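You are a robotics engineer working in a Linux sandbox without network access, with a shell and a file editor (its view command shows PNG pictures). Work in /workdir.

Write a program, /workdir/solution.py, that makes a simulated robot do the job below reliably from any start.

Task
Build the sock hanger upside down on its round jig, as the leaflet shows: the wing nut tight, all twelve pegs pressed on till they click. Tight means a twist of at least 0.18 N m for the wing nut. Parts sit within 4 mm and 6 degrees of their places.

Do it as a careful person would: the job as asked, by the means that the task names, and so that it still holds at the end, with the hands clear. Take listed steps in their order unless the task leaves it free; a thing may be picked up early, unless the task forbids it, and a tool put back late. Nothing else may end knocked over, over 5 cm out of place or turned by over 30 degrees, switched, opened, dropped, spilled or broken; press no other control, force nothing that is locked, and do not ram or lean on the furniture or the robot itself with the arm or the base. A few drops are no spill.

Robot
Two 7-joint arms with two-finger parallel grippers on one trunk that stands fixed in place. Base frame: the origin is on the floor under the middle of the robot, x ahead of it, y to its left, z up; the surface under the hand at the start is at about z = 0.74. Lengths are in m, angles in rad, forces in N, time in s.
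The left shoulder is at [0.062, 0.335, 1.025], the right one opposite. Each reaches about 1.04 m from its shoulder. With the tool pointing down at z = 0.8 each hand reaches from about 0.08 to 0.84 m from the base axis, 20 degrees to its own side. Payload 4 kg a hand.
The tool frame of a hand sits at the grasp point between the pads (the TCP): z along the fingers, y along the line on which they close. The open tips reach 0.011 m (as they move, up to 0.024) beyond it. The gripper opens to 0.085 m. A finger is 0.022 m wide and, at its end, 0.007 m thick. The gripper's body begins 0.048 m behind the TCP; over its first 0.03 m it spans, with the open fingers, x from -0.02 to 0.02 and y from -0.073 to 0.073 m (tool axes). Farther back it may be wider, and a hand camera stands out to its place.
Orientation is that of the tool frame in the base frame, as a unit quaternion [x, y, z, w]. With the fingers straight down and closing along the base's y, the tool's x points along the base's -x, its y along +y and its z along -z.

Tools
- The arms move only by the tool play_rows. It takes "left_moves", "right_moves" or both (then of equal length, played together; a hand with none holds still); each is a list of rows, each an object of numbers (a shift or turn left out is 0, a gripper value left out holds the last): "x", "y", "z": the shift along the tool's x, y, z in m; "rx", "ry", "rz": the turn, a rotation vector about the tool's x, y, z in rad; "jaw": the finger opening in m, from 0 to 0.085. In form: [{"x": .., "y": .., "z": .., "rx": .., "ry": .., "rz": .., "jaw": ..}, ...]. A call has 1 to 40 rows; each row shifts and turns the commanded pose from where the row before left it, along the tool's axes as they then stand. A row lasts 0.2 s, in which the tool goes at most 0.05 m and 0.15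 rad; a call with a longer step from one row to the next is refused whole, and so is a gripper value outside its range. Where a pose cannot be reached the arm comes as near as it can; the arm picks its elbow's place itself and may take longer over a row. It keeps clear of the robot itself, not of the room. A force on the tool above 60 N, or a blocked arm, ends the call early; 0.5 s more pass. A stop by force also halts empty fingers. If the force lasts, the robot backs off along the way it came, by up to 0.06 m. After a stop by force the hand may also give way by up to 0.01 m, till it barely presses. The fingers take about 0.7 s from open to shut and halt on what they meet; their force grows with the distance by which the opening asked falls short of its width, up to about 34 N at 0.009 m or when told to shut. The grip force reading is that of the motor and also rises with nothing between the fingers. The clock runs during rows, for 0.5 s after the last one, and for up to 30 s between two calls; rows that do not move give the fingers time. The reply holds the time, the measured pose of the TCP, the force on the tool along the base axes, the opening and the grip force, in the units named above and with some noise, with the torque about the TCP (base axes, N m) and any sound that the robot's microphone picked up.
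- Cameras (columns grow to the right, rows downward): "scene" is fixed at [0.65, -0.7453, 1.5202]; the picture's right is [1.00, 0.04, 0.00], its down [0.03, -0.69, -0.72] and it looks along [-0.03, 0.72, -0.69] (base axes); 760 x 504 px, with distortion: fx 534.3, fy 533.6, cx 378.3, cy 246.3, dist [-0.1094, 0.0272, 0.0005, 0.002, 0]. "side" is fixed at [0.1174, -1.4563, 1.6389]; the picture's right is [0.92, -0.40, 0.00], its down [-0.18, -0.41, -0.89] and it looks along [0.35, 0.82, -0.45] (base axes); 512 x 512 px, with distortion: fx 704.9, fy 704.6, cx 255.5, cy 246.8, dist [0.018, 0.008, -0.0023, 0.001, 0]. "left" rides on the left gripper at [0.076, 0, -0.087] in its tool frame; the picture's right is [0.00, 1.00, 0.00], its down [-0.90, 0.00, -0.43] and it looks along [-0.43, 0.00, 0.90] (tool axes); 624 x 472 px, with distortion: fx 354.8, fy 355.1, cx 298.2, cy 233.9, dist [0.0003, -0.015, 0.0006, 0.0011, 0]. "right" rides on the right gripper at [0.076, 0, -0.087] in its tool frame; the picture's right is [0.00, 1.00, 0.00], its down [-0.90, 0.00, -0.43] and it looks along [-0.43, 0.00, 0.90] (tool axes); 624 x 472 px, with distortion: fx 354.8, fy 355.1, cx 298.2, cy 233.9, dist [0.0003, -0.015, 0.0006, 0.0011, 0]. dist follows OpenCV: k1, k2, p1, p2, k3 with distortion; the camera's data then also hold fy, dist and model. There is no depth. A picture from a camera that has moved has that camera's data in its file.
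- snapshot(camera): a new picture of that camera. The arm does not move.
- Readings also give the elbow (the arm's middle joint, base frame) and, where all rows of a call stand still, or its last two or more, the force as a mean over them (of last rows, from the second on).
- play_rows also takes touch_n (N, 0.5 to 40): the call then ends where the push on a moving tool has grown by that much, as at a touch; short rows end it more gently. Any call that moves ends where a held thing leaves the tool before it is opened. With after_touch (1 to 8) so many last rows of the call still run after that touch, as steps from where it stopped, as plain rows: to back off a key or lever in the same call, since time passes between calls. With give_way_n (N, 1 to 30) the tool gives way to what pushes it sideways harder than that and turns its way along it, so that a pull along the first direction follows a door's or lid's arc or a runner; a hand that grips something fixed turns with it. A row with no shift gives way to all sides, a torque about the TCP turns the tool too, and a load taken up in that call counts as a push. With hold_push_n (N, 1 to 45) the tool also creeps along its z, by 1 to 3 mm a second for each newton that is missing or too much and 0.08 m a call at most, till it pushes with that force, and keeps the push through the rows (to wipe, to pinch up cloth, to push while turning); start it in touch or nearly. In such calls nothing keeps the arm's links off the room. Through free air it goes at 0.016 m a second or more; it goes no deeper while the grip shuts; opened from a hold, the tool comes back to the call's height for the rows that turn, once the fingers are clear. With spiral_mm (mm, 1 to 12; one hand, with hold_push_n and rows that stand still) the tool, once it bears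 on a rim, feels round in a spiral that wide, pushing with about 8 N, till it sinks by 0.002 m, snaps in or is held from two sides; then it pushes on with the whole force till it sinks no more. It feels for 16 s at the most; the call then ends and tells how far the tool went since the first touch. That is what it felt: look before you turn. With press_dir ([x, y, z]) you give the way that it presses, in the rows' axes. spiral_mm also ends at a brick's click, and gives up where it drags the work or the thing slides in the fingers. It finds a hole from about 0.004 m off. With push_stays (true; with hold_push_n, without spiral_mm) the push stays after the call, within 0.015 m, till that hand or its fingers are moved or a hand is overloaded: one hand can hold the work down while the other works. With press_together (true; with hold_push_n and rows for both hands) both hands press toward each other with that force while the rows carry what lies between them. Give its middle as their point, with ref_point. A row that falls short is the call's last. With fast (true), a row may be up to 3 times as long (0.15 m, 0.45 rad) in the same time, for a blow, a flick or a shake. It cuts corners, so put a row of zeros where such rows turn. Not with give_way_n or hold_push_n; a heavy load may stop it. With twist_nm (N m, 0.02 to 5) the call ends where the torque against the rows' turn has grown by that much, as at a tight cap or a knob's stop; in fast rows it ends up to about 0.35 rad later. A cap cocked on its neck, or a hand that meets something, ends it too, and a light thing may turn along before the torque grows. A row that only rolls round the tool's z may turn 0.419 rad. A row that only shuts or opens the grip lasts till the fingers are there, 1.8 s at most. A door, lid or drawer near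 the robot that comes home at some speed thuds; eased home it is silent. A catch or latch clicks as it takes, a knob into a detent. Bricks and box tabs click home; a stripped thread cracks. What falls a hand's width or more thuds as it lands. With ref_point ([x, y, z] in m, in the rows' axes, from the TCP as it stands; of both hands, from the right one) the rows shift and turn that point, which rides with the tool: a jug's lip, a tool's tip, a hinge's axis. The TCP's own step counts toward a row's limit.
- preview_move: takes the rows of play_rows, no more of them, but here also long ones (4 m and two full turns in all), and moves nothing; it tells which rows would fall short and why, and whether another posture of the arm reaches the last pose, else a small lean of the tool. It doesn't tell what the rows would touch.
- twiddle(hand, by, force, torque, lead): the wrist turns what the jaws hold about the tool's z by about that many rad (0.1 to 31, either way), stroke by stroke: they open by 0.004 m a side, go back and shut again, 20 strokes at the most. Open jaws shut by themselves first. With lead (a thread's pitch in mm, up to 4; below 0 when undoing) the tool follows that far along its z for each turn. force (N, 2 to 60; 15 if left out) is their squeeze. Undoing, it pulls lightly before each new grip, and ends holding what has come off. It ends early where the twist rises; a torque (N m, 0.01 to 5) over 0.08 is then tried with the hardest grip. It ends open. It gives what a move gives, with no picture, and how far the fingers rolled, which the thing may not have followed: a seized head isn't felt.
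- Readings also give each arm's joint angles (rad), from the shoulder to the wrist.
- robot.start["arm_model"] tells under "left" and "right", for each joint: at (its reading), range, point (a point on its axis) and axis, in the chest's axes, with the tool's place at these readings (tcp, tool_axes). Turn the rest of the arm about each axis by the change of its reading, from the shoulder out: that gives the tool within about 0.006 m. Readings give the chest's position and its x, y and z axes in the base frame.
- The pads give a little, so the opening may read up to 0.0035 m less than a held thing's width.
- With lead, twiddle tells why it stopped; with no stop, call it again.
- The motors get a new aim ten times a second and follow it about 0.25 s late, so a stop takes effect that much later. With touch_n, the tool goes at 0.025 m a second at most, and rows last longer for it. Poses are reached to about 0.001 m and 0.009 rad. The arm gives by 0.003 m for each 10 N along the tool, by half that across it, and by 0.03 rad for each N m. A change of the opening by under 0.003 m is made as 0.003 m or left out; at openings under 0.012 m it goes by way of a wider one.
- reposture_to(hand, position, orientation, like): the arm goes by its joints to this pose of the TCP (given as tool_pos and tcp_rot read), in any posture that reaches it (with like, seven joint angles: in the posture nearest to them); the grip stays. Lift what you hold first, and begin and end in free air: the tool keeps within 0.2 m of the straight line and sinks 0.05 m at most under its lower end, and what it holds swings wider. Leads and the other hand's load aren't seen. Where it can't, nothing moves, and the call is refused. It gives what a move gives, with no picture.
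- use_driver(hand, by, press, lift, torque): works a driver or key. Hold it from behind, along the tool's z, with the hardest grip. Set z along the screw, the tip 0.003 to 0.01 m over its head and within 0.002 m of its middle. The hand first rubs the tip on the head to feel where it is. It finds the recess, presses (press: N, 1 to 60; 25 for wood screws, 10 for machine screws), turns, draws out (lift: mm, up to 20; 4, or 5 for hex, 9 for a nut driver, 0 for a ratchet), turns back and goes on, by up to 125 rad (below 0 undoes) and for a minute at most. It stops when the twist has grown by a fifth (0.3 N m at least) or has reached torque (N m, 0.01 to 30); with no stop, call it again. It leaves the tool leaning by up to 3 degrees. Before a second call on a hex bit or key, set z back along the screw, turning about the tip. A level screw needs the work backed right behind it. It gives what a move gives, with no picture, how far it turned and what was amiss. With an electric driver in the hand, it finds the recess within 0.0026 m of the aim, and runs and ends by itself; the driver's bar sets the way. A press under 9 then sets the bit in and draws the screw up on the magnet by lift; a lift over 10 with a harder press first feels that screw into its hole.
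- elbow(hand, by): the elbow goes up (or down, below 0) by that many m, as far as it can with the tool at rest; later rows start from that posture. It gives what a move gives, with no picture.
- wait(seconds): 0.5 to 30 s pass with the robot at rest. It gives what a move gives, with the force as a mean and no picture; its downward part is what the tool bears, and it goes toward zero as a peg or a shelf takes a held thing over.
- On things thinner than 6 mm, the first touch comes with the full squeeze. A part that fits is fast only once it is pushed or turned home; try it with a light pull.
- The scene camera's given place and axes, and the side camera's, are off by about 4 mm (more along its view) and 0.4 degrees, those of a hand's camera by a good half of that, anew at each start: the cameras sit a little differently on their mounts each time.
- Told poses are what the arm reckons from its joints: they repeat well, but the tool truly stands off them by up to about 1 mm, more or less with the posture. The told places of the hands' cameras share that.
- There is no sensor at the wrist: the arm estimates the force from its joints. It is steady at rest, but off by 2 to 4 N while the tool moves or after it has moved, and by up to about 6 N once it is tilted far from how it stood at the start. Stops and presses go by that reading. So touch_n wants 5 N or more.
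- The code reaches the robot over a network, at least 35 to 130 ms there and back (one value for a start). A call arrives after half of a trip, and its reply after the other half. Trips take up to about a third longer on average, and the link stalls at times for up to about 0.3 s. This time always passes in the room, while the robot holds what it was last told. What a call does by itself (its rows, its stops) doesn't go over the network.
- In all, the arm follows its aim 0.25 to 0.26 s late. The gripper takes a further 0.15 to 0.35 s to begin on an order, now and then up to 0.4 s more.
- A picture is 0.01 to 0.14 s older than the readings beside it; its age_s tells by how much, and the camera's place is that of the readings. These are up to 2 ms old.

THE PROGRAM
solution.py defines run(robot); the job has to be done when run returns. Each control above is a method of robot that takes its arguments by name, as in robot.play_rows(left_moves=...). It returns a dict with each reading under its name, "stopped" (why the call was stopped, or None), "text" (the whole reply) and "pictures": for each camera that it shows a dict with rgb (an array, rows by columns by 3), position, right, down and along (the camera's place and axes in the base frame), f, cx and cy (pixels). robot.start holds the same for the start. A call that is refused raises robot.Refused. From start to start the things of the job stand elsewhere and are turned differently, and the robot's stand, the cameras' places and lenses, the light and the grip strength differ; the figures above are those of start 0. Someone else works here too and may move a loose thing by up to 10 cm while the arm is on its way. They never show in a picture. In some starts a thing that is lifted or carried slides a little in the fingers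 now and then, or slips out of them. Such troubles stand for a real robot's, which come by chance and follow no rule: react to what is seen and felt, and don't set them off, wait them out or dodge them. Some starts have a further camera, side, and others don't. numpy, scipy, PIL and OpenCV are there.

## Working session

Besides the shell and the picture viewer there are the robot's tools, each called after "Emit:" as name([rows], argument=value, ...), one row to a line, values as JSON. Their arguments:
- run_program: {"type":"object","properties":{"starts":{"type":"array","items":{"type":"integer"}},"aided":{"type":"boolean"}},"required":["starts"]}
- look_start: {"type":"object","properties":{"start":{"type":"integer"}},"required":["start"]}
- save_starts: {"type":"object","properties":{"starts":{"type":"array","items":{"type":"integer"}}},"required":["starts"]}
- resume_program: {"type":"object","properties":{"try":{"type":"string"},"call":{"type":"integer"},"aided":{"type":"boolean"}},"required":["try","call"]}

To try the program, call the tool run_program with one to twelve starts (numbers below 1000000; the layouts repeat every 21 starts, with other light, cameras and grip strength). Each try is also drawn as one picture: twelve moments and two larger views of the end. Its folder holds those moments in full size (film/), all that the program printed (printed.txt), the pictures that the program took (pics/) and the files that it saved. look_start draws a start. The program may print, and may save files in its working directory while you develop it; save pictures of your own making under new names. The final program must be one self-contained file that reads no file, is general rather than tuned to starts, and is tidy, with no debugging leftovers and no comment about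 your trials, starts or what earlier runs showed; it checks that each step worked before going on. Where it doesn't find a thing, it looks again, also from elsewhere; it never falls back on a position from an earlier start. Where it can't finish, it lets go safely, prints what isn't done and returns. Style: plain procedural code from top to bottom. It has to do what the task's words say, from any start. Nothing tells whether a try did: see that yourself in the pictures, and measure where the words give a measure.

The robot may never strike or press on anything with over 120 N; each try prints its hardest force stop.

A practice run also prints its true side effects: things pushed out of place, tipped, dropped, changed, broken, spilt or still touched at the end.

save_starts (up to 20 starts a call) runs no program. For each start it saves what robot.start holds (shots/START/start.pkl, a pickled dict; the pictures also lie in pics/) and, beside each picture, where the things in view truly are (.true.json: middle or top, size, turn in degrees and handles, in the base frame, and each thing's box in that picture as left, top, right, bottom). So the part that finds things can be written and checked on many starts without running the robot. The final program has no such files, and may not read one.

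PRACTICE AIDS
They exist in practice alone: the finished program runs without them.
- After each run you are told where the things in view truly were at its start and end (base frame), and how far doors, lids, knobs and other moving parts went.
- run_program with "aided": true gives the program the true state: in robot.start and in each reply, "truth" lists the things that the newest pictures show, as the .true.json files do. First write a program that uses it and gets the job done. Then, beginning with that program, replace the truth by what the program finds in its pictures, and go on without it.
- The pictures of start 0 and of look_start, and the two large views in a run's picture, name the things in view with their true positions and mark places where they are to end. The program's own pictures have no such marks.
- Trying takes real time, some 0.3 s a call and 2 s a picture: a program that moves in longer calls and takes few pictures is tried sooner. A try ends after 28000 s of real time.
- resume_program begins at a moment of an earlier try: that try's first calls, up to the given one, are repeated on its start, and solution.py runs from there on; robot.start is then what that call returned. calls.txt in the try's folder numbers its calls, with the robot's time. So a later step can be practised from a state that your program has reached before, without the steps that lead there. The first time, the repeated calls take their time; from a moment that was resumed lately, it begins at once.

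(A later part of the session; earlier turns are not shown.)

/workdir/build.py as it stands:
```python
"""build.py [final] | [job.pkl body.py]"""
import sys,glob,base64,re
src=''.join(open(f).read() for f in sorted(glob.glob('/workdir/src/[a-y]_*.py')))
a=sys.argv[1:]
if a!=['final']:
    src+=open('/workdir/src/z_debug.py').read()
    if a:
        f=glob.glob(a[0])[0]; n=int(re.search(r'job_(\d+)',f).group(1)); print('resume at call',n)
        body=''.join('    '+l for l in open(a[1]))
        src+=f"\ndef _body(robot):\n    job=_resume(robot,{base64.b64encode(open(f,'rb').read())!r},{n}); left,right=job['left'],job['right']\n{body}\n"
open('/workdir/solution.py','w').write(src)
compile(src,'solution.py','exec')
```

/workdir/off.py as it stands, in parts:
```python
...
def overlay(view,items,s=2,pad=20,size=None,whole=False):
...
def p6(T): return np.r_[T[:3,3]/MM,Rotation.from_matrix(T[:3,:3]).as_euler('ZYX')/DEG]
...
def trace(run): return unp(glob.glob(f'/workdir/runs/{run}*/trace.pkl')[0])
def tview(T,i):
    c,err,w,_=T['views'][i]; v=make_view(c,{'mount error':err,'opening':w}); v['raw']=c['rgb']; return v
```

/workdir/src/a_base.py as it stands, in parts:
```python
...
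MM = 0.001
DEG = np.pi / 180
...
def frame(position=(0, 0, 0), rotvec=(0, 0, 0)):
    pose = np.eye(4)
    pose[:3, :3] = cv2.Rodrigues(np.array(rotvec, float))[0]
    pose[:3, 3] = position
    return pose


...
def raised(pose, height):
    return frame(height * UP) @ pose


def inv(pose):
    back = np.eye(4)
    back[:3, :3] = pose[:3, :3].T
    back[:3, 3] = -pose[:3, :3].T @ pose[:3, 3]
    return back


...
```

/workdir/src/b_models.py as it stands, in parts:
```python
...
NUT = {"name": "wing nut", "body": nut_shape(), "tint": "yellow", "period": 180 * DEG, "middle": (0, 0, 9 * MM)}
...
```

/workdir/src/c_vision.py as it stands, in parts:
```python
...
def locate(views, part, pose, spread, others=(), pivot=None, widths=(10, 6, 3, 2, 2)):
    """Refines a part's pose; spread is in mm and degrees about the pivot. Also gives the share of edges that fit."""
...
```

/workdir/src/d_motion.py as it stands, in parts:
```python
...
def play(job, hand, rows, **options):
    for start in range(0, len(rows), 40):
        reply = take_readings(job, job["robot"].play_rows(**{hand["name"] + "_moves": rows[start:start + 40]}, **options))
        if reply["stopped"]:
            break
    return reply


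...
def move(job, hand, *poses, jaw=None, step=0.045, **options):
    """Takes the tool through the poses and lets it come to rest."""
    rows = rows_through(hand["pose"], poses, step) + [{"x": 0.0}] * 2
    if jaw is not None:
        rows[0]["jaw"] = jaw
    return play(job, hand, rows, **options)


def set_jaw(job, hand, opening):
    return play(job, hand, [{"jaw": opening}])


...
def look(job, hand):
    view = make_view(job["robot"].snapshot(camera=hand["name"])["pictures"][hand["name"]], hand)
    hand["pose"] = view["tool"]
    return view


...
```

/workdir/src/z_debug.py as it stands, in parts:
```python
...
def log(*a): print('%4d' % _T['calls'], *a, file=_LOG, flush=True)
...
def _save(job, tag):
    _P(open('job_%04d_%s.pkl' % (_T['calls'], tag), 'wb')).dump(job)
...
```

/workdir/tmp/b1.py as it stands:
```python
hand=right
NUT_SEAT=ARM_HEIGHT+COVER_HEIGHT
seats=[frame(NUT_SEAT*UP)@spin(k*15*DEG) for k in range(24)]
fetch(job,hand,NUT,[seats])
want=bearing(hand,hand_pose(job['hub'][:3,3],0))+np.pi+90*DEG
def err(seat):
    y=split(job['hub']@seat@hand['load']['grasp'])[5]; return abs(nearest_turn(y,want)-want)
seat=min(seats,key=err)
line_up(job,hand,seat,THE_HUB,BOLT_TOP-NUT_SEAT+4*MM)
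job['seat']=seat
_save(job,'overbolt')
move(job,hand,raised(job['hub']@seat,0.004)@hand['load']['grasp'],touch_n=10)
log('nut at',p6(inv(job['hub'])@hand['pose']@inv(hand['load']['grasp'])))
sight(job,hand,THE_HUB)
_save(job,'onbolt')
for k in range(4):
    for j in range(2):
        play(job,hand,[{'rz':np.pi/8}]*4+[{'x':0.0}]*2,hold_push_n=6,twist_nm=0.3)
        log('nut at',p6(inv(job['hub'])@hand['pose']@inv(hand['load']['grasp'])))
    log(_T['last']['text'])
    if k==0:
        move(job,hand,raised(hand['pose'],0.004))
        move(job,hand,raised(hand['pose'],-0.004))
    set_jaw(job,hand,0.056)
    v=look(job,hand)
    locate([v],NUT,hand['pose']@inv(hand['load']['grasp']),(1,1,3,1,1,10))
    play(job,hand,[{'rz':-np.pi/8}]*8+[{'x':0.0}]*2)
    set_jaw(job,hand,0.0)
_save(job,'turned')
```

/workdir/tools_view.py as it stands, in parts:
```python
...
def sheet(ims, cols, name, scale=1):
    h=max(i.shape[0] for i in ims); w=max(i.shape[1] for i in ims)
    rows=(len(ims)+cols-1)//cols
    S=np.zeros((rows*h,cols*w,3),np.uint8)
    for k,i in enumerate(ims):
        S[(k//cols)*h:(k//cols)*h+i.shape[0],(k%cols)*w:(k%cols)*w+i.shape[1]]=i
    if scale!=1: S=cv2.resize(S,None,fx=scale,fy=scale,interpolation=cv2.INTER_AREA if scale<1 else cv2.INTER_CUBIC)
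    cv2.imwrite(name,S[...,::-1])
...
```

```bash
cd /workdir && cut -c1-330 runs/009_start0/log.txt | grep -v '^left_\|^right_\|^chest\|^time'
```

```text
 160 > fetch right wing nut
 160 > shift right wing nut 
 160 > close_on right wing nut 
 161     play r 18 [ 814.6 -214.6  812.6  134.   -25.1   -0.4] F [-2.6, 0.9, 0.0] Mz 0.19 w 36.0 j7 -1.147 t 277.9   
 162   fit#0 v0 wing nut  [ 834.2 -235.4  739.9  133.7   -0.     0. ] d [-0.2 -0.2 -0.  -0.   0.  -0. ] share 0.90
 163     play r 3 [ 818.  -218.3  798.7  133.6  -24.8    0.1] F [-2.0, 1.3, 1.0] Mz 0.19 w 36.0 j7 -1.15 t 279.4   
 164     play r 3 [ 827.6 -228.1  770.4  133.9  -25.2    0.5] F [-1.1, 0.1, 0.3] Mz 0.14 w 36.0 j7 -1.148 t 281.6 {'touch_n': 14}  
 165     play r 3 [ 828.6 -230.2  767.6  133.8  -25.1   -0.3] F [-2.0, 1.0, 0.6] Mz 0.13 w 36.0 j7 -1.141 t 282.8   
 166     play r 1 [ 828.7 -230.2  767.7  133.8  -25.1   -0.3] F [-2.0, 0.9, 0.7] Mz 0.14 w 18.0 j7 -1.141 t 284.6   
 167     play r 27 [ 746.7 -351.8  770.6  -91.5  -25.3   -0. ] F [-0.9, -1.3, -0.4] Mz 0.14 w 18.0 j7 1.677 t 290.8   
 168     play r 3 [ 746.8 -351.6  768.2  -91.   -24.7    0. ] F [-2.0, -1.3, 3.7] Mz 0.16 w 18.0 j7 1.682 t 292.0 {'touch_n': 14}  
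 168 > let_go right
 169     play r 1 [ 746.7 -351.6  766.6  -91.   -24.7    0. ] F [0.0, -1.3, 1.5] Mz 0.21 w 36.0 j7 1.682 t 293.2   
 170     play r 3 [ 746.4 -364.   793.8  -91.   -24.7    0. ] F [-0.9, -1.0, -0.2] Mz 0.08 w 36.0 j7 1.688 t 294.4   
 170 > close_on right wing nut 
 171     play r 11 [ 746.6 -343.6  815.6  -91.1   -0.     0. ] F [-1.1, -0.3, 1.3] Mz 0.05 w 36.0 j7 1.431 t 297.3   
 172   fit#1 v1 wing nut  [ 747.4 -343.9  740.1  -91.6    0.    -0. ] d [ 0.5 -0.1  0.  -0.4 -0.   0. ] share 0.72
 173     play r 3 [ 746.6 -343.8  801.1  -91.7    0.    -0.2] F [-0.8, -1.4, 0.0] Mz -0.03 w 36.0 j7 1.422 t 298.7   
 174     play r 3 [ 747.7 -344.1  769.8  -91.7    0.    -0.2] F [-1.1, -1.0, -0.1] Mz 0.05 w 36.0 j7 1.417 t 301.0 {'touch_n': 14}  
 175     play r 3 [ 747.4 -344.2  766.7  -91.7    0.1   -0.1] F [-0.6, -0.4, 0.1] Mz 0.0 w 36.0 j7 1.417 t 302.2   
 176     play r 1 [ 747.4 -343.9  766.6  -91.8   -0.     0.3] F [-0.7, -0.9, 2.1] Mz 0.02 w 18.0 j7 1.412 t 303.4   
 177     play r 9 [ 747.7 -343.7  891.1  -91.1    0.    -0.2] F [-0.3, -0.9, 0.0] Mz 0.06 w 18.0 j7 1.466 t 305.9   
 177 > line_up right hub
 178     play r 13 [686.8   0.9 898.5 -59.7   0.2  -0.1] F [-2.1, -1.7, 2.2] Mz 0.04 w 18.0 j7 1.58 t 309.1   
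 179   fit#2 v2 wing nut held [687.2   0.7 871.6 -58.6   0.4  -0.2] d [-0.6  0.1  0.7 -1.1  0.7  0. ] share 0.53
 179   fit#3 v2 wing nut held [687.    1.  872.2 -59.4  -0.1  -0.6] d [-0.1  0.1  0.1 -0.3  0.2  0.5] share 0.52
 179   fit#4 v2 hub  [686.    1.4 822.8  29.7   0.1  -0.2] d [-0.9  0.2  0.2 -0.7  0.   0. ] share 0.56
 180     play r 4 [685.7   1.  888.6 -60.7   0.2   0.6] F [-0.7, 0.3, -0.5] Mz 0.05 w 18.0 j7 1.52 t 310.7   
 181   fit#5 v3 wing nut held [686.9   1.  861.2 -59.4  -0.1   0.8] d [-0.6 -0.   0.8 -0.8 -0.  -0.6] share 0.58
 181   fit#6 v3 wing nut held [686.5   1.4 861.9 -60.1  -0.   -0. ] d [-0.1  0.1  0.1 -0.2  0.1  0.2] share 0.49
 181   fit#7 v3 hub  [685.5   0.4 822.9  28.5   0.1  -0.3] d [-0.5 -1.   0.2 -1.3 -0.  -0. ] share 0.45
 182     play r 4 [684.8   0.1 888.6 -62.1   0.7   0.4] F [-0.2, -0.4, 1.0] Mz 0.12 w 18.0 j7 1.492 t 312.3   
 183     play r 3 [685.1   0.3 876.9 -62.1   0.3   0.6] F [-0.6, 0.4, 4.2] Mz 0.13 w 18.0 j7 1.484 t 313.9 {'touch_n': 10}  
 183 nut at [ -0.1  -0.   27.2 -90.1   0.2  -0. ]
 184   fit#8 v4 wing nut held [686.3   0.4 849.8 -60.9   0.6   0.6] d [-0.4 -0.   0.4 -0.7  0.8 -0.7] share 0.47
 184   fit#9 v4 wing nut held [686.1   0.4 850.1 -61.2   0.   -0.2] d [-0.2 -0.   0.1 -0.3  0.2  0.1] share 0.49
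 184   fit#10 v4 hub  [685.6   0.  822.6  29.2   0.1  -0.2] d [ 0.1 -0.3 -0.4  0.7  0.   0. ] share 0.78
 185     play r 6 [ 685.3    0.3  876.5 -152.    -0.6    0.5] F [-0.8, -1.5, 5.7] Mz 0.1 w 18.0 j7 -0.052 t 317.5 {'hold_push_n': 6, 'twist_nm': 0.3}  
 185 nut at [  0.    0.   27.  179.6   1.1  -0.5]
 186     play r 6 [685.4  -0.1 876.1 118.1  -0.5  -0.5] F [0.1, -2.1, 5.8] Mz 0.0 w 18.0 j7 -1.585 t 320.8 {'hold_push_n': 6, 'twist_nm': 0.3}  
 186 nut at [-0.  -0.3 26.6 89.8  0.7 -1.4]
 186 time: 320.8
right joints allow a turn about the tool's z of: [1.571, -4.712]
 187     play r 3 [685.3  -0.1 876.2 118.1  -0.5  -0.5] F [0.7, -1.6, 1.6] Mz -0.02 w 18.0 j7 -1.585 t 322.1   
 188     play r 3 [685.3  -0.1 876.2 118.1  -0.5  -0.7] F [0.2, -1.8, 4.9] Mz -0.03 w 18.0 j7 -1.587 t 323.2   
 189     play r 1 [685.2   0.  873.  118.1  -0.5  -0.5] F [-1.0, -0.7, -0.6] Mz 0.08 w 56.0 j7 -1.587 t 324.7   
 190   fit#11 v5 wing nut  [686.3  -0.3 848.9 118.7   1.    0.2] d [-0.   0.1  2.9 -0.3  1.4 -0.7] share 0.81
 191     play r 10 [685.    0.2 872.2 -61.9   0.4   0.5] F [-0.1, 0.7, 0.7] Mz 0.05 w 56.0 j7 1.463 t 328.9   
 192     play r 1 [685.    0.2 872.5 -62.    0.4   0.5] F [-0.1, 0.8, 0.8] Mz 0.07 w 18.0 j7 1.463 t 330.5   
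 193     play r 6 [ 685.5    0.   872.1 -151.9   -0.5    0.5] F [-0.9, -0.6, 6.1] Mz 0.15 w 18.0 j7 -0.07 t 333.9 {'hold_push_n': 6, 'twist_nm': 0.3}  
 193 nut at [  0.   -0.3  22.6 179.8   1.   -0.5]
 194     play r 6 [685.3  -0.2 871.7 118.   -0.5  -0.6] F [-2.9, -2.0, 4.7] Mz 0.13 w 18.0 j7 -1.606 t 337.2 {'hold_push_n': 6, 'twist_nm': 0.3}  
 194 nut at [-0.2 -0.4 22.2 89.6  0.7 -1.4]
 194 time: 337.2
right joints allow a turn about the tool's z of: [1.571, -4.712]
 195     play r 1 [685.3  -0.2 871.7 118.   -0.5  -0.6] F [-0.9, 0.1, -0.5] Mz 0.09 w 56.0 j7 -1.606 t 339.1   
 196   fit#12 v6 wing nut  [686.   -0.2 848.8 118.7   1.2   0.6] d [-0.2  0.2  3.9 -0.2  1.6 -1. ] share 0.76
 197     play r 10 [684.9   0.  866.8 -61.7   0.4   0.4] F [-0.7, -0.4, 0.2] Mz 0.05 w 56.0 j7 1.47 t 343.4   
 198     play r 1 [684.8   0.  867.8 -61.9   0.4   0.4] F [-0.8, -0.3, 1.4] Mz 0.03 w 18.0 j7 1.47 t 345.2   
 199     play r 6 [ 684.8   -0.1  867.5 -151.8   -0.6    0.3] F [-0.5, -1.8, 6.5] Mz 0.15 w 18.0 j7 -0.066 t 348.9 {'hold_push_n': 6, 'twist_nm': 0.3}  
 199 nut at [ -0.5   0.1  18.  179.9   1.2  -0.7]
 200     play r 6 [684.7  -0.3 867.5 118.2  -0.3  -0.4] F [0.3, -0.1, 6.0] Mz 0.14 w 18.0 j7 -1.593 t 352.3 {'hold_push_n': 6, 'twist_nm': 0.3}  
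 200 nut at [-0.8 -0.  18.  89.8  0.5 -1.3]
 200 time: 352.3
right joints allow a turn about the tool's z of: [1.571, -4.712]
 201     play r 1 [684.7  -0.3 867.6 118.2  -0.2  -0.3] F [-1.2, -0.3, 0.4] Mz 0.03 w 56.3 j7 -1.593 t 354.5   
 202   fit#13 v7 wing nut  [685.3   0.3 843.3 119.6   0.7   0.1] d [-0.1  0.7  2.9  0.6  1.1 -0.6] share 0.21
 203     play r 10 [684.9   0.4 863.5 -61.8   0.2   0.5] F [-0.8, -0.4, 0.5] Mz -0.01 w 56.3 j7 1.426 t 358.8   
 204     play r 1 [685.    0.1 867.4 -62.    0.3   0.6] F [-2.9, -1.2, 5.9] Mz 0.02 w 18.0 j7 1.428 t 360.3   
 205     play r 6 [ 684.6    0.1  867.2 -151.8   -0.3    0.1] F [-2.1, -1.6, 4.5] Mz 0.18 w 18.0 j7 -0.099 t 366.0 {'hold_push_n': 6, 'twist_nm': 0.3}  
 205 nut at [ -0.8   0.4  17.7 179.9   0.9  -0.9]
 206     play r 6 [684.6   0.2 867.3 118.4  -0.3  -0.3] F [-2.5, -1.1, 6.0] Mz 0.22 w 17.6 j7 -1.628 t 369.4 {'hold_push_n': 6, 'twist_nm': 0.3}  
 206 nut at [-0.7  0.4 17.8 90.   0.5 -1.2]
 206 time: 369.4
right joints allow a turn about the tool's z of: [1.396, -4.712]
 207     play r 1 [684.7   0.2 867.3 118.5  -0.3  -0.2] F [-0.8, -0.9, 0.5] Mz 0.12 w 56.3 j7 -1.627 t 371.2   
 208   fit#14 v8 wing nut  [685.    1.  843.9 122.2   1.5   0.3] d [-0.4  1.3  3.5  2.9  0.7 -1.2] share 0.27
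 209     play r 10 [684.9   0.6 863.3 -61.9   0.5   0.5] F [0.5, -0.7, 0.5] Mz 0.14 w 56.3 j7 1.44 t 375.5   
 210     play r 1 [684.8   0.4 867.5 -61.9   0.5   0.5] F [-1.9, -0.7, 4.7] Mz 0.05 w 17.6 j7 1.443 t 376.9   
```

```bash
cd /workdir && cat > tmp/t4.py <<'E'
exec(open('/workdir/off.py').read())
T=trace('009'); ims=[]
for i in (5,6,7,8):
    v=tview(T,i)
    p,s=locate([v],NUT,frame((0.686,0,0.848),(0,0,119*DEG)),(1,1,3,0.3,0.3,5))
    print(i,p6(p),s); ims.append(overlay(v,[(NUT,p,[])],size=450,pad=60))
ims+= [overlay(tview(T,i),[],size=450,whole=True) for i in (2,3,4,5)]
sheet(ims,4,'/workdir/tmp/a.png')
E
python tmp/t4.py
```

```text
5 [686.05   0.1  848.44 118.67   0.12   0.12] 0.7978946502694967
6 [685.79   0.26 848.34 118.6    0.14   0.16] 0.7132478099726851
7 [685.21  -0.04 847.99 119.67   0.1    0.22] 0.6896517822231704
8 [685.47  -0.28 847.57 122.03   0.11   0.09] 0.6584303082271276
```

View /workdir/tmp/a.png

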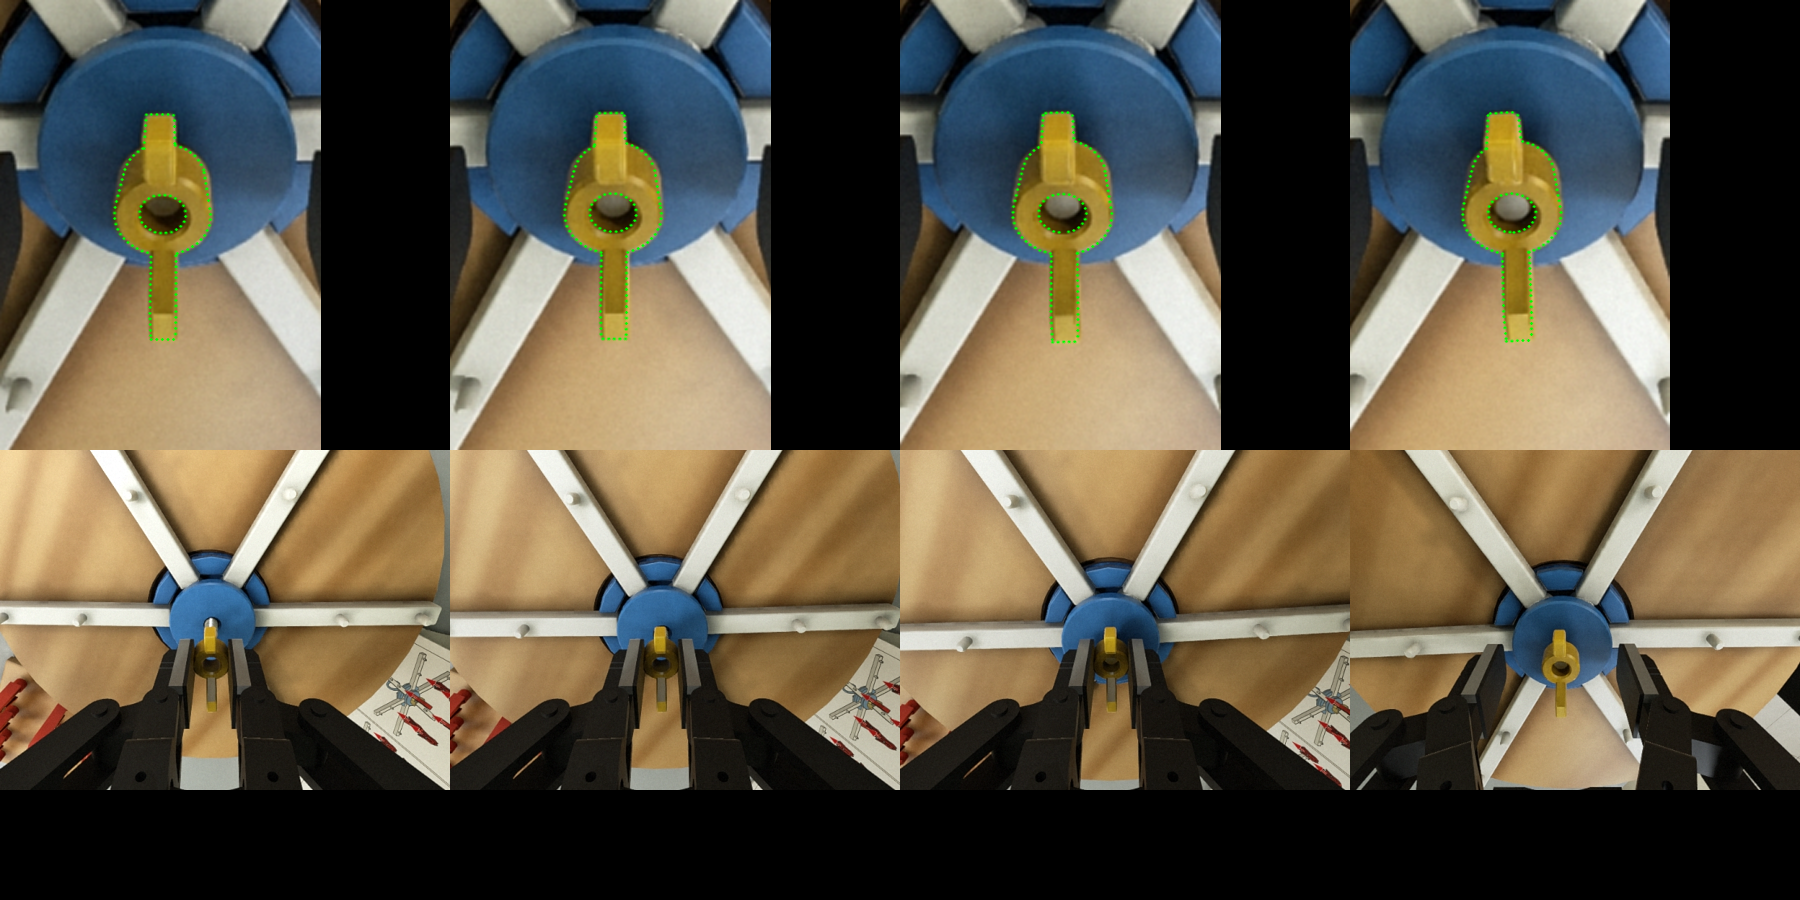

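```bash
cd /workdir && ls runs/009_start0/*.pkl && sed -n '183,186p' runs/009_start0/calls.txt && cat > tmp/b2.py <<'E'
hand=right
def nutz(): return (inv(job['hub'])@hand['pose']@inv(hand['load']['grasp']))[2,3]
top=hand['pose']
for k in range(16):
    if nutz()<0.0225: _save(job,'low')
    r=play(job,hand,[{'rz':np.pi/8}]*8+[{'x':0.0}]*2,twist_nm=0.15,**({'hold_push_n':5} if k<1 else {})) if nutz()>0.0222 else play(job,hand,[{'rz':np.pi/24}]*24+[{'x':0.0}]*2,twist_nm=0.15)
    log('stroke',k,'nutz %.2f'%(nutz()/MM))
    if r['stopped']: 
        log(r['text']); break
    z=hand['pose'][2,3]
    set_jaw(job,hand,0.056)
    if k%3==2: locate([look(job,hand)],NUT,raised(top@inv(hand['load']['grasp']),z-top[2,3]),(1,1,3,0.3,0.3,5))
    play(job,hand,[{'rz':-np.pi/8}]*8+[{'x':0.0}]*1)
    move(job,hand,raised(top,-(k+1)*0.000625))
    set_jaw(job,hand,0.0)
_save(job,'snug')
for k in range(10):
    play(job,hand,[{'rz':0.05}]+[{'x':0.0}]*3)
E
python build.py 'runs/009*/job_0184_onbolt.pkl' tmp/b2.py
```

```text
runs/009_start0/job_0177_fetch.pkl
runs/009_start0/job_0182_overbolt.pkl
runs/009_start0/job_0184_onbolt.pkl
runs/009_start0/job_0210_turned.pkl
runs/009_start0/trace.pkl
183 313.9 s play_rows
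184 314.0 s snapshot
185 317.5 s play_rows
186 320.8 s play_rows
resume at call 184
```

Emit:
resume_program(try="009_start0", call=184)

```text
start 0: the program ran to its end; ended at 357 s after 21 calls; force stops 0; side effects: none; picture: runs/010_start0/film.png
truly, at the start (base frame, m): hanger arm middle [0.512, 0.276, 0.75], turned 88.0 degrees; hanger arm middle [0.567, 0.162, 0.75], turned 110.0 degrees; hanger arm middle [0.628, 0.293, 0.75], turned 83.0 degrees; hanger arm middle [0.686, 0.256, 0.75], turned 86.0 degrees; hanger arm middle [0.845, 0.206, 0.75], turned 98.0 degrees; hanger arm middle [0.788, 0.226, 0.75], turned 87.0 degrees; hub cover middle [0.765, -0.194, 0.744], turned -100.0 degrees; hanger peg middle [0.555, -0.218, 0.784], turned -90.0 degrees; hanger peg middle [0.555, -0.266, 0.784], turned -90.0 degrees; hanger peg middle [0.555, -0.314, 0.784], turned -90.0 degrees; hanger peg middle [0.555, -0.362, 0.784], turned -90.0 degrees; hanger peg middle [0.61, -0.218, 0.784], turned -90.0 degrees; hanger peg middle [0.61, -0.266, 0.784], turned -90.0 degrees; hanger peg middle [0.61, -0.314, 0.784], turned -90.0 degrees; hanger peg middle [0.61, -0.362, 0.784], turned -90.0 degrees; hanger peg middle [0.665, -0.218, 0.784], turned -90.0 degrees
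truly, at the end (base frame, m): hanger arm middle [0.757, -0.039, 0.832], turned -30.0 degrees; hanger arm middle [0.685, 0.083, 0.832], turned 91.0 degrees; hanger arm middle [0.756, 0.043, 0.832], turned 31.0 degrees; hanger arm middle [0.615, -0.039, 0.832], turned -151.0 degrees; hanger arm middle [0.616, 0.042, 0.832], turned 150.0 degrees; hanger arm middle [0.687, -0.08, 0.832], turned -90.0 degrees; hub cover middle [0.687, 0.002, 0.838], turned -11.0 degrees; hanger peg middle [0.555, -0.218, 0.784], turned -90.0 degrees; hanger peg middle [0.555, -0.266, 0.784], turned -90.0 degrees; hanger peg middle [0.555, -0.314, 0.784], turned -90.0 degrees; hanger peg middle [0.555, -0.362, 0.784], turned -90.0 degrees; hanger peg middle [0.61, -0.218, 0.784], turned -90.0 degrees; hanger peg middle [0.61, -0.266, 0.784], turned -90.0 degrees; hanger peg middle [0.61, -0.314, 0.784], turned -90.0 degrees; hanger peg middle [0.61, -0.362, 0.784], turned -90.0 degrees; hanger peg middle [0.665, -0.218, 0.784], turned -90.0 degrees
```

```bash
cd /workdir && cut -c1-250 runs/010_start0/log.txt | grep -v '^left_\|^right_\|^chest\|^time' | grep -v 'play r [139] '; tail -11 runs/010_start0/log.txt | cut -c1-250
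```

```text
 185     play r 26 [702.1 -93.5 871.3 109.2  -0.4  -0.3] F [-0.2, 0.3, 0.6] Mz 0.03 w 0.0 j7 -1.566 t 319.1 {'twist_nm': 0.15}  
 185 stroke 0 nutz 21.38
 190     play r 26 [702.7 -93.5 870.6 109.3  -0.6  -0.1] F [0.5, -0.6, 0.4] Mz -0.05 w 0.0 j7 -1.655 t 333.1 {'twist_nm': 0.15}  
 190 stroke 1 nutz 20.68
 195     play r 26 [702.2 -93.6 870.  -90.2   0.4  -0.2] F [-0.8, 0.9, -0.1] Mz 0.11 w 0.0 j7 0.97 t 342.8 {'twist_nm': 0.15} stopped in row 4 (right hand): the torque grew by the amount asked; the commanded pose is now the measured one 
 195 stroke 2 nutz 20.08
 195 time: 342.8
right joints allow a turn about the tool's z of: [4.189, -2.094]
stopped in row 4 (right hand): the torque grew by the amount asked; the commanded pose is now the measured one
 196     play r 4 [702.3 -93.9 870.2 -93.1   0.4  -0.2] F [-1.2, 1.1, 0.4] Mz 0.12 w 0.0 j7 0.922 t 344.2   
 197     play r 4 [702.2 -93.9 870.2 -95.8   0.4  -0.2] F [-0.1, 0.2, 1.3] Mz 0.08 w 0.0 j7 0.874 t 345.6   
 198     play r 4 [702.2 -93.8 870.2 -98.8   0.4  -0.2] F [-0.5, 0.3, 0.8] Mz 0.01 w 0.0 j7 0.827 t 347.0   
 199     play r 4 [ 702.2  -93.8  870.2 -101.6    0.4   -0.2] F [0.4, -0.2, 0.8] Mz 0.1 w 0.0 j7 0.78 t 348.4   
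 200     play r 4 [ 702.1  -93.8  870.2 -104.4    0.4   -0.3] F [-0.1, -0.7, 0.8] Mz 0.14 w 0.0 j7 0.731 t 349.8   
 201     play r 4 [ 703.1  -93.7  869.9 -107.2    0.4   -0.3] F [1.5, -0.7, 0.7] Mz 0.11 w 0.0 j7 0.688 t 351.2   
 202     play r 4 [ 703.1  -93.8  870.  -110.1    0.4   -0.3] F [0.3, 0.4, 0.3] Mz 0.09 w 0.0 j7 0.641 t 352.6   
 203     play r 4 [ 703.1  -93.7  870.  -113.     0.4   -0.3] F [-0.1, 0.3, 0.2] Mz -0.01 w 0.0 j7 0.593 t 354.0   
 204     play r 4 [ 703.   -93.7  870.  -115.8    0.4   -0.2] F [0.6, 0.0, 0.6] Mz 0.08 w 0.0 j7 0.545 t 355.4   
 205     play r 4 [ 702.8  -93.7  870.  -118.7    0.1    0.1] F [-0.1, -0.4, -0.1] Mz 0.04 w 0.0 j7 0.487 t 356.8   
stopped in row 4 (right hand): the torque grew by the amount asked; the commanded pose is now the measured one
 196     play r 4 [702.3 -93.9 870.2 -93.1   0.4  -0.2] F [-1.2, 1.1, 0.4] Mz 0.12 w 0.0 j7 0.922 t 344.2   
 197     play r 4 [702.2 -93.9 870.2 -95.8   0.4  -0.2] F [-0.1, 0.2, 1.3] Mz 0.08 w 0.0 j7 0.874 t 345.6   
 198     play r 4 [702.2 -93.8 870.2 -98.8   0.4  -0.2] F [-0.5, 0.3, 0.8] Mz 0.01 w 0.0 j7 0.827 t 347.0   
 199     play r 4 [ 702.2  -93.8  870.2 -101.6    0.4   -0.2] F [0.4, -0.2, 0.8] Mz 0.1 w 0.0 j7 0.78 t 348.4   
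 200     play r 4 [ 702.1  -93.8  870.2 -104.4    0.4   -0.3] F [-0.1, -0.7, 0.8] Mz 0.14 w 0.0 j7 0.731 t 349.8   
 201     play r 4 [ 703.1  -93.7  869.9 -107.2    0.4   -0.3] F [1.5, -0.7, 0.7] Mz 0.11 w 0.0 j7 0.688 t 351.2   
 202     play r 4 [ 703.1  -93.8  870.  -110.1    0.4   -0.3] F [0.3, 0.4, 0.3] Mz 0.09 w 0.0 j7 0.641 t 352.6   
 203     play r 4 [ 703.1  -93.7  870.  -113.     0.4   -0.3] F [-0.1, 0.3, 0.2] Mz -0.01 w 0.0 j7 0.593 t 354.0   
 204     play r 4 [ 703.   -93.7  870.  -115.8    0.4   -0.2] F [0.6, 0.0, 0.6] Mz 0.08 w 0.0 j7 0.545 t 355.4   
 205     play r 4 [ 702.8  -93.7  870.  -118.7    0.1    0.1] F [-0.1, -0.4, -0.1] Mz 0.04 w 0.0 j7 0.487 t 356.8   
```

```bash
cd /workdir && head -5 runs/010_start0/log.txt | cut -c1-250; sed -n '158,188p' runs/010_start0/calls.txt | paste - <(sed -n '158,188p' runs/009_start0/calls.txt); cat runs/010_start0/printed.txt | head
```

```text
 185     play r 26 [702.1 -93.5 871.3 109.2  -0.4  -0.3] F [-0.2, 0.3, 0.6] Mz 0.03 w 0.0 j7 -1.566 t 319.1 {'twist_nm': 0.15}  
 185 stroke 0 nutz 21.38
 186     play r 1 [702.1 -93.5 871.6 109.2  -0.4  -0.3] F [-0.2, 0.3, 0.6] Mz 0.04 w 56.0 j7 -1.566 t 320.5   
 187     play r 9 [702.4 -93.9 871.2 -70.7   0.3   0.4] F [-0.9, -0.3, -0.7] Mz 0.11 w 56.0 j7 1.342 t 324.3   
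 188     play r 3 [702.3 -93.7 870.8 -70.8   0.3   0.4] F [-1.0, -0.1, -1.1] Mz 0.11 w 56.0 j7 1.34 t 325.5   
158 270.4 s play_rows	158 270.4 s play_rows
159 271.6 s play_rows	159 271.6 s play_rows
160 271.8 s snapshot	160 271.8 s snapshot
161 277.9 s play_rows	161 277.9 s play_rows
162 278.0 s snapshot	162 278.0 s snapshot
163 279.4 s play_rows	163 279.4 s play_rows
164 281.6 s play_rows	164 281.6 s play_rows
165 282.8 s play_rows	165 282.8 s play_rows
166 284.6 s play_rows	166 284.6 s play_rows
167 290.8 s play_rows	167 290.8 s play_rows
168 292.0 s play_rows	168 292.0 s play_rows
169 293.6 s play_rows	169 293.2 s play_rows
170 294.8 s play_rows	170 294.4 s play_rows
171 297.7 s play_rows	171 297.3 s play_rows
172 297.8 s snapshot	172 297.4 s snapshot
173 299.1 s play_rows	173 298.7 s play_rows
174 301.4 s play_rows	174 301.0 s play_rows
175 302.6 s play_rows	175 302.2 s play_rows
176 303.8 s play_rows	176 303.4 s play_rows
177 306.3 s play_rows	177 305.9 s play_rows
178 308.4 s play_rows	178 309.1 s play_rows
179 308.5 s snapshot	179 309.2 s snapshot
180 310.0 s play_rows	180 310.7 s play_rows
181 310.1 s snapshot	181 310.8 s snapshot
182 311.6 s play_rows	182 312.3 s play_rows
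183 313.2 s play_rows	183 313.9 s play_rows
184 313.3 s snapshot	184 314.0 s snapshot
185 319.1 s play_rows	185 317.5 s play_rows
186 320.5 s play_rows	186 320.8 s play_rows
187 324.3 s play_rows	187 322.1 s play_rows
188 325.5 s play_rows	188 323.2 s play_rows
```

View /workdir/runs/010_start0/film.png

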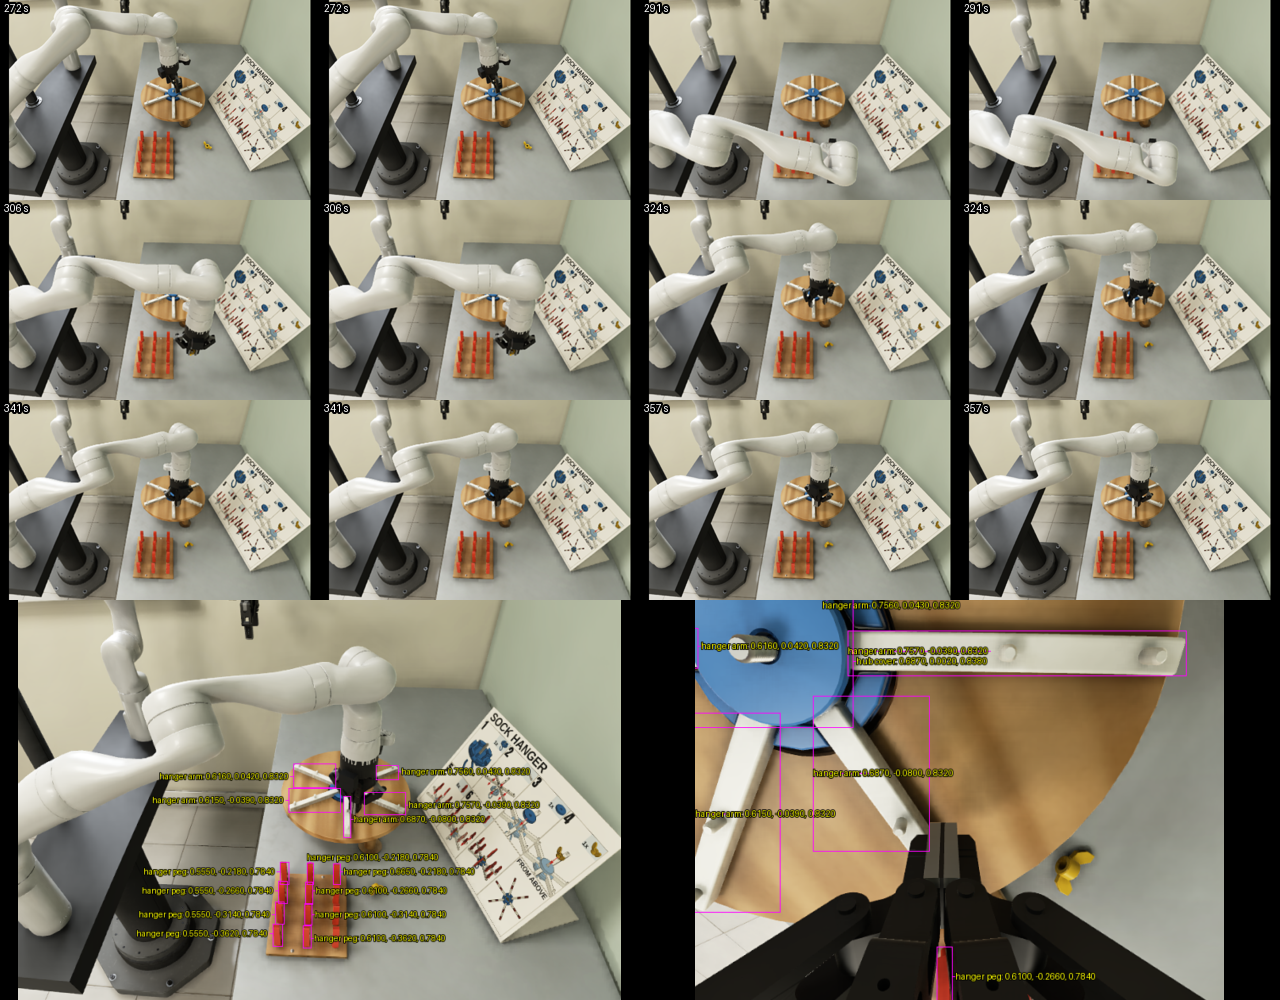

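```bash
cd /workdir && (sed -n '1,15p' tmp/b1.py; cat tmp/b2.py) > tmp/b3.py && python build.py 'runs/008*/job_0160_fit_cover.pkl' tmp/b3.py
```

```text
resume at call 160
```

Emit:
resume_program(try="008_start0", call=160)

```text
start 0: the program ran to its end; ended at 376 s after 51 calls; force stops 0; side effects: sd nut is still touched; picture: runs/011_start0/film.png
truly, at the start (base frame, m): hanger arm middle [0.512, 0.276, 0.75], turned 88.0 degrees; hanger arm middle [0.567, 0.162, 0.75], turned 110.0 degrees; hanger arm middle [0.628, 0.293, 0.75], turned 83.0 degrees; hanger arm middle [0.686, 0.256, 0.75], turned 86.0 degrees; hanger arm middle [0.845, 0.206, 0.75], turned 98.0 degrees; hanger arm middle [0.788, 0.226, 0.75], turned 87.0 degrees; hub cover middle [0.765, -0.194, 0.744], turned -100.0 degrees; hanger peg middle [0.555, -0.218, 0.784], turned -90.0 degrees; hanger peg middle [0.555, -0.266, 0.784], turned -90.0 degrees; hanger peg middle [0.555, -0.314, 0.784], turned -90.0 degrees; hanger peg middle [0.555, -0.362, 0.784], turned -90.0 degrees; hanger peg middle [0.61, -0.218, 0.784], turned -90.0 degrees; hanger peg middle [0.61, -0.266, 0.784], turned -90.0 degrees; hanger peg middle [0.61, -0.314, 0.784], turned -90.0 degrees; hanger peg middle [0.61, -0.362, 0.784], turned -90.0 degrees; hanger peg middle [0.665, -0.218, 0.784], turned -90.0 degrees
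truly, at the end (base frame, m): hanger arm middle [0.756, -0.039, 0.832], turned -30.0 degrees; hanger arm middle [0.685, 0.084, 0.832], turned 91.0 degrees; hanger arm middle [0.756, 0.043, 0.832], turned 30.0 degrees; hanger arm middle [0.614, -0.039, 0.832], turned -149.0 degrees; hanger arm middle [0.615, 0.044, 0.832], turned 150.0 degrees; hanger arm middle [0.686, -0.08, 0.832], turned -89.0 degrees; hub cover middle [0.685, 0.002, 0.838], turned -13.0 degrees; hanger peg middle [0.555, -0.218, 0.784], turned -90.0 degrees; hanger peg middle [0.555, -0.266, 0.784], turned -90.0 degrees; hanger peg middle [0.555, -0.314, 0.784], turned -90.0 degrees; hanger peg middle [0.555, -0.362, 0.784], turned -90.0 degrees; hanger peg middle [0.61, -0.218, 0.784], turned -90.0 degrees; hanger peg middle [0.61, -0.266, 0.784], turned -90.0 degrees; hanger peg middle [0.61, -0.314, 0.784], turned -90.0 degrees; hanger peg middle [0.61, -0.362, 0.784], turned -90.0 degrees; hanger peg middle [0.665, -0.218, 0.784], turned -90.0 degrees
```

```bash
cd /workdir && cut -c1-200 runs/011_start0/log.txt | grep -v '^left_\|^right_\|^chest\|^time' | sed -n '/line_up/,$p' | grep -v 'play r [139] '
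```

```text
 177 > line_up right hub
 178     play r 13 [685.1   1.2 896.3 -59.6   0.3  -0.2] F [-0.8, 0.0, 1.4] Mz 0.09 w 18.0 j7 1.566 t 310.3   
 179   fit#2 v2 wing nut held [686.1  -0.1 869.3 -58.8   0.2   0.2] d [-1.2 -0.   1.  -0.8  0.5 -0.4] share 0.63
 179   fit#3 v2 wing nut held [685.7   0.5 870.2 -59.3  -0.2  -0.3] d [-0.4  0.   0.1 -0.3  0.1  0.2] share 0.55
 179   fit#4 v2 hub  [686.    1.4 822.4  29.7   0.1  -0.3] d [-0.9  0.2 -0.2 -0.8  0.   0. ] share 0.63
 180     play r 4 [686.1   2.4 887.8 -60.7   0.4  -0.2] F [-0.9, -0.1, 0.6] Mz 0.07 w 18.0 j7 1.543 t 311.9   
 181   fit#5 v3 wing nut held [687.3   1.1 861.4 -59.8  -0.    0.3] d [-0.7 -0.   0.9 -0.5  0.2 -0.6] share 0.61
 181   fit#6 v3 wing nut held [686.9   1.6 862.2 -60.1  -0.2  -0.3] d [-0.1 -0.   0.1 -0.2 -0.   0. ] share 0.55
 181   fit#7 v3 hub  [686.3   1.1 822.1  29.6   0.1  -0.2] d [ 0.3 -0.3 -0.3 -0.1 -0.   0. ] share 0.60
 182     play r 4 [684.9   2.4 886.5 -60.7   0.6   0.2] F [-1.4, -0.8, 0.2] Mz 0.05 w 18.0 j7 1.524 t 313.5   
 183 nut at [ -0.5  -0.1  28.2 -90.2   0.   -0. ]
 184   fit#8 v4 wing nut held [686.6   0.7 849.8 -60.   -0.    0.6] d [-0.4  0.1  0.6 -0.6  0.3 -0.6] share 0.51
 184   fit#9 v4 wing nut held [686.4   0.9 850.3 -60.2  -0.2   0.1] d [-0.1  0.1  0.1 -0.4  0.1 -0.1] share 0.47
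 184   fit#10 v4 hub  [686.1   0.3 822.2  29.3   0.1  -0.2] d [-0.2 -0.8  0.1 -0.3 -0.   0. ] share 0.51
 185     play r 10 [685.8   0.5 875.7 118.9  -0.2  -0.3] F [-1.1, -1.6, 4.9] Mz 0.13 w 18.0 j7 -1.573 t 323.3 {'twist_nm': 0.15, 'hold_push_n': 5}  
 185 stroke 0 nutz 27.42
 190     play r 10 [685.1   1.8 875.3 119.1  -0.6   0.2] F [-1.3, 0.8, 0.0] Mz 0.01 w 18.0 j7 -1.478 t 336.1 {'twist_nm': 0.15}  
 190 stroke 1 nutz 27.02
 195     play r 10 [685.5   1.7 875.1 118.8  -0.3   0.1] F [-1.2, -0.1, 0.4] Mz 0.11 w 18.0 j7 -1.489 t 348.4 {'twist_nm': 0.15}  
 195 stroke 2 nutz 26.82
 197   fit#11 v5 wing nut  [686.3   1.  848.7 -58.8  -0.4   0. ] d [-0.1  0.1 -0.3  1.4  0.  -0.2] share 0.78
 201     play r 10 [ 685.3    1.7  875.  -144.3   -0.1    0.4] F [-0.2, -1.4, 0.6] Mz 0.12 w 18.0 j7 0.166 t 361.5 {'twist_nm': 0.15} stopped in row 4 (right hand): the torque grew by the amount asked
 201 stroke 3 nutz 26.72
 201 time: 361.5
right joints allow a turn about the tool's z of: [3.316, -2.967]
stopped in row 4 (right hand): the torque grew by the amount asked; the commanded pose is now the measured one
 202     play r 4 [ 685.     2.   875.  -146.8   -0.2    0.3] F [0.1, -0.7, -0.5] Mz 0.08 w 18.0 j7 0.12 t 362.9   
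 203     play r 4 [ 684.9    2.   874.8 -149.7   -0.1    0.3] F [-0.7, -0.2, 0.7] Mz 0.13 w 18.0 j7 0.068 t 364.3   
 204     play r 4 [ 684.8    2.   874.8 -152.7   -0.1    0.2] F [-0.5, -0.4, 0.8] Mz 0.08 w 18.0 j7 0.019 t 365.7   
 205     play r 4 [ 684.7    2.1  874.8 -155.4   -0.1    0.2] F [-0.6, -0.9, 0.4] Mz 0.07 w 18.0 j7 -0.03 t 367.1   
 206     play r 4 [ 684.7    2.1  874.8 -158.3   -0.     0.4] F [-0.9, 0.0, 1.0] Mz 0.02 w 18.0 j7 -0.077 t 368.6   
 207     play r 4 [ 684.6    2.1  874.8 -161.2   -0.1    0.2] F [-0.8, 0.5, 0.1] Mz 0.01 w 18.0 j7 -0.129 t 370.0   
 208     play r 4 [ 684.6    2.1  874.8 -163.9   -0.1    0.2] F [-1.0, -0.2, 0.2] Mz 0.08 w 18.0 j7 -0.175 t 371.4   
 209     play r 4 [ 684.6    2.2  874.8 -166.9   -0.1    0.2] F [-0.5, 0.4, 0.3] Mz 0.0 w 18.0 j7 -0.227 t 372.8   
 210     play r 4 [ 684.6    2.2  874.8 -169.6   -0.1    0.4] F [0.7, -1.9, 1.0] Mz 0.13 w 18.0 j7 -0.272 t 374.2   
 211     play r 4 [ 684.6    2.2  874.8 -172.7   -0.1    0.2] F [0.2, 0.0, 0.9] Mz 0.16 w 18.0 j7 -0.326 t 375.6   
```

```bash
cd /workdir && sed -i 's/twist_nm=0.15/twist_nm=0.28/g; s/k%3==2/k%2==1/' tmp/b3.py && sed -i 's/for k in range(10):/for k in range(6):/' tmp/b3.py && python build.py 'runs/008*/job_0160_fit_cover.pkl' tmp/b3.py
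```

```text
resume at call 160
```

Emit:
resume_program(try="008_start0", call=160)

```text
start 0: the program ran to its end; ended at 485 s after 97 calls; force stops 0; side effects: sd nut is still touched; picture: runs/012_start0/film.png
truly, at the start (base frame, m): hanger arm middle [0.512, 0.276, 0.75], turned 88.0 degrees; hanger arm middle [0.567, 0.162, 0.75], turned 110.0 degrees; hanger arm middle [0.628, 0.293, 0.75], turned 83.0 degrees; hanger arm middle [0.686, 0.256, 0.75], turned 86.0 degrees; hanger arm middle [0.845, 0.206, 0.75], turned 98.0 degrees; hanger arm middle [0.788, 0.226, 0.75], turned 87.0 degrees; hub cover middle [0.765, -0.194, 0.744], turned -100.0 degrees; hanger peg middle [0.555, -0.218, 0.784], turned -90.0 degrees; hanger peg middle [0.555, -0.266, 0.784], turned -90.0 degrees; hanger peg middle [0.555, -0.314, 0.784], turned -90.0 degrees; hanger peg middle [0.555, -0.362, 0.784], turned -90.0 degrees; hanger peg middle [0.61, -0.218, 0.784], turned -90.0 degrees; hanger peg middle [0.61, -0.266, 0.784], turned -90.0 degrees; hanger peg middle [0.61, -0.314, 0.784], turned -90.0 degrees; hanger peg middle [0.61, -0.362, 0.784], turned -90.0 degrees; hanger peg middle [0.665, -0.218, 0.784], turned -90.0 degrees
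truly, at the end (base frame, m): hanger arm middle [0.754, -0.041, 0.833], turned -32.0 degrees; hanger arm middle [0.687, 0.084, 0.833], turned 90.0 degrees; hanger arm middle [0.757, 0.041, 0.833], turned 29.0 degrees; hanger arm middle [0.614, -0.038, 0.833], turned -149.0 degrees; hanger arm middle [0.615, 0.045, 0.833], turned 149.0 degrees; hanger arm middle [0.685, -0.079, 0.833], turned -89.0 degrees; hub cover middle [0.685, 0.002, 0.838], turned -13.0 degrees; hanger peg middle [0.555, -0.218, 0.784], turned -90.0 degrees; hanger peg middle [0.555, -0.266, 0.784], turned -90.0 degrees; hanger peg middle [0.555, -0.314, 0.784], turned -90.0 degrees; hanger peg middle [0.555, -0.362, 0.784], turned -90.0 degrees; hanger peg middle [0.61, -0.218, 0.784], turned -90.0 degrees; hanger peg middle [0.61, -0.266, 0.784], turned -90.0 degrees; hanger peg middle [0.61, -0.314, 0.784], turned -90.0 degrees; hanger peg middle [0.61, -0.362, 0.784], turned -90.0 degrees; hanger peg middle [0.665, -0.218, 0.784], turned -90.0 degrees
```

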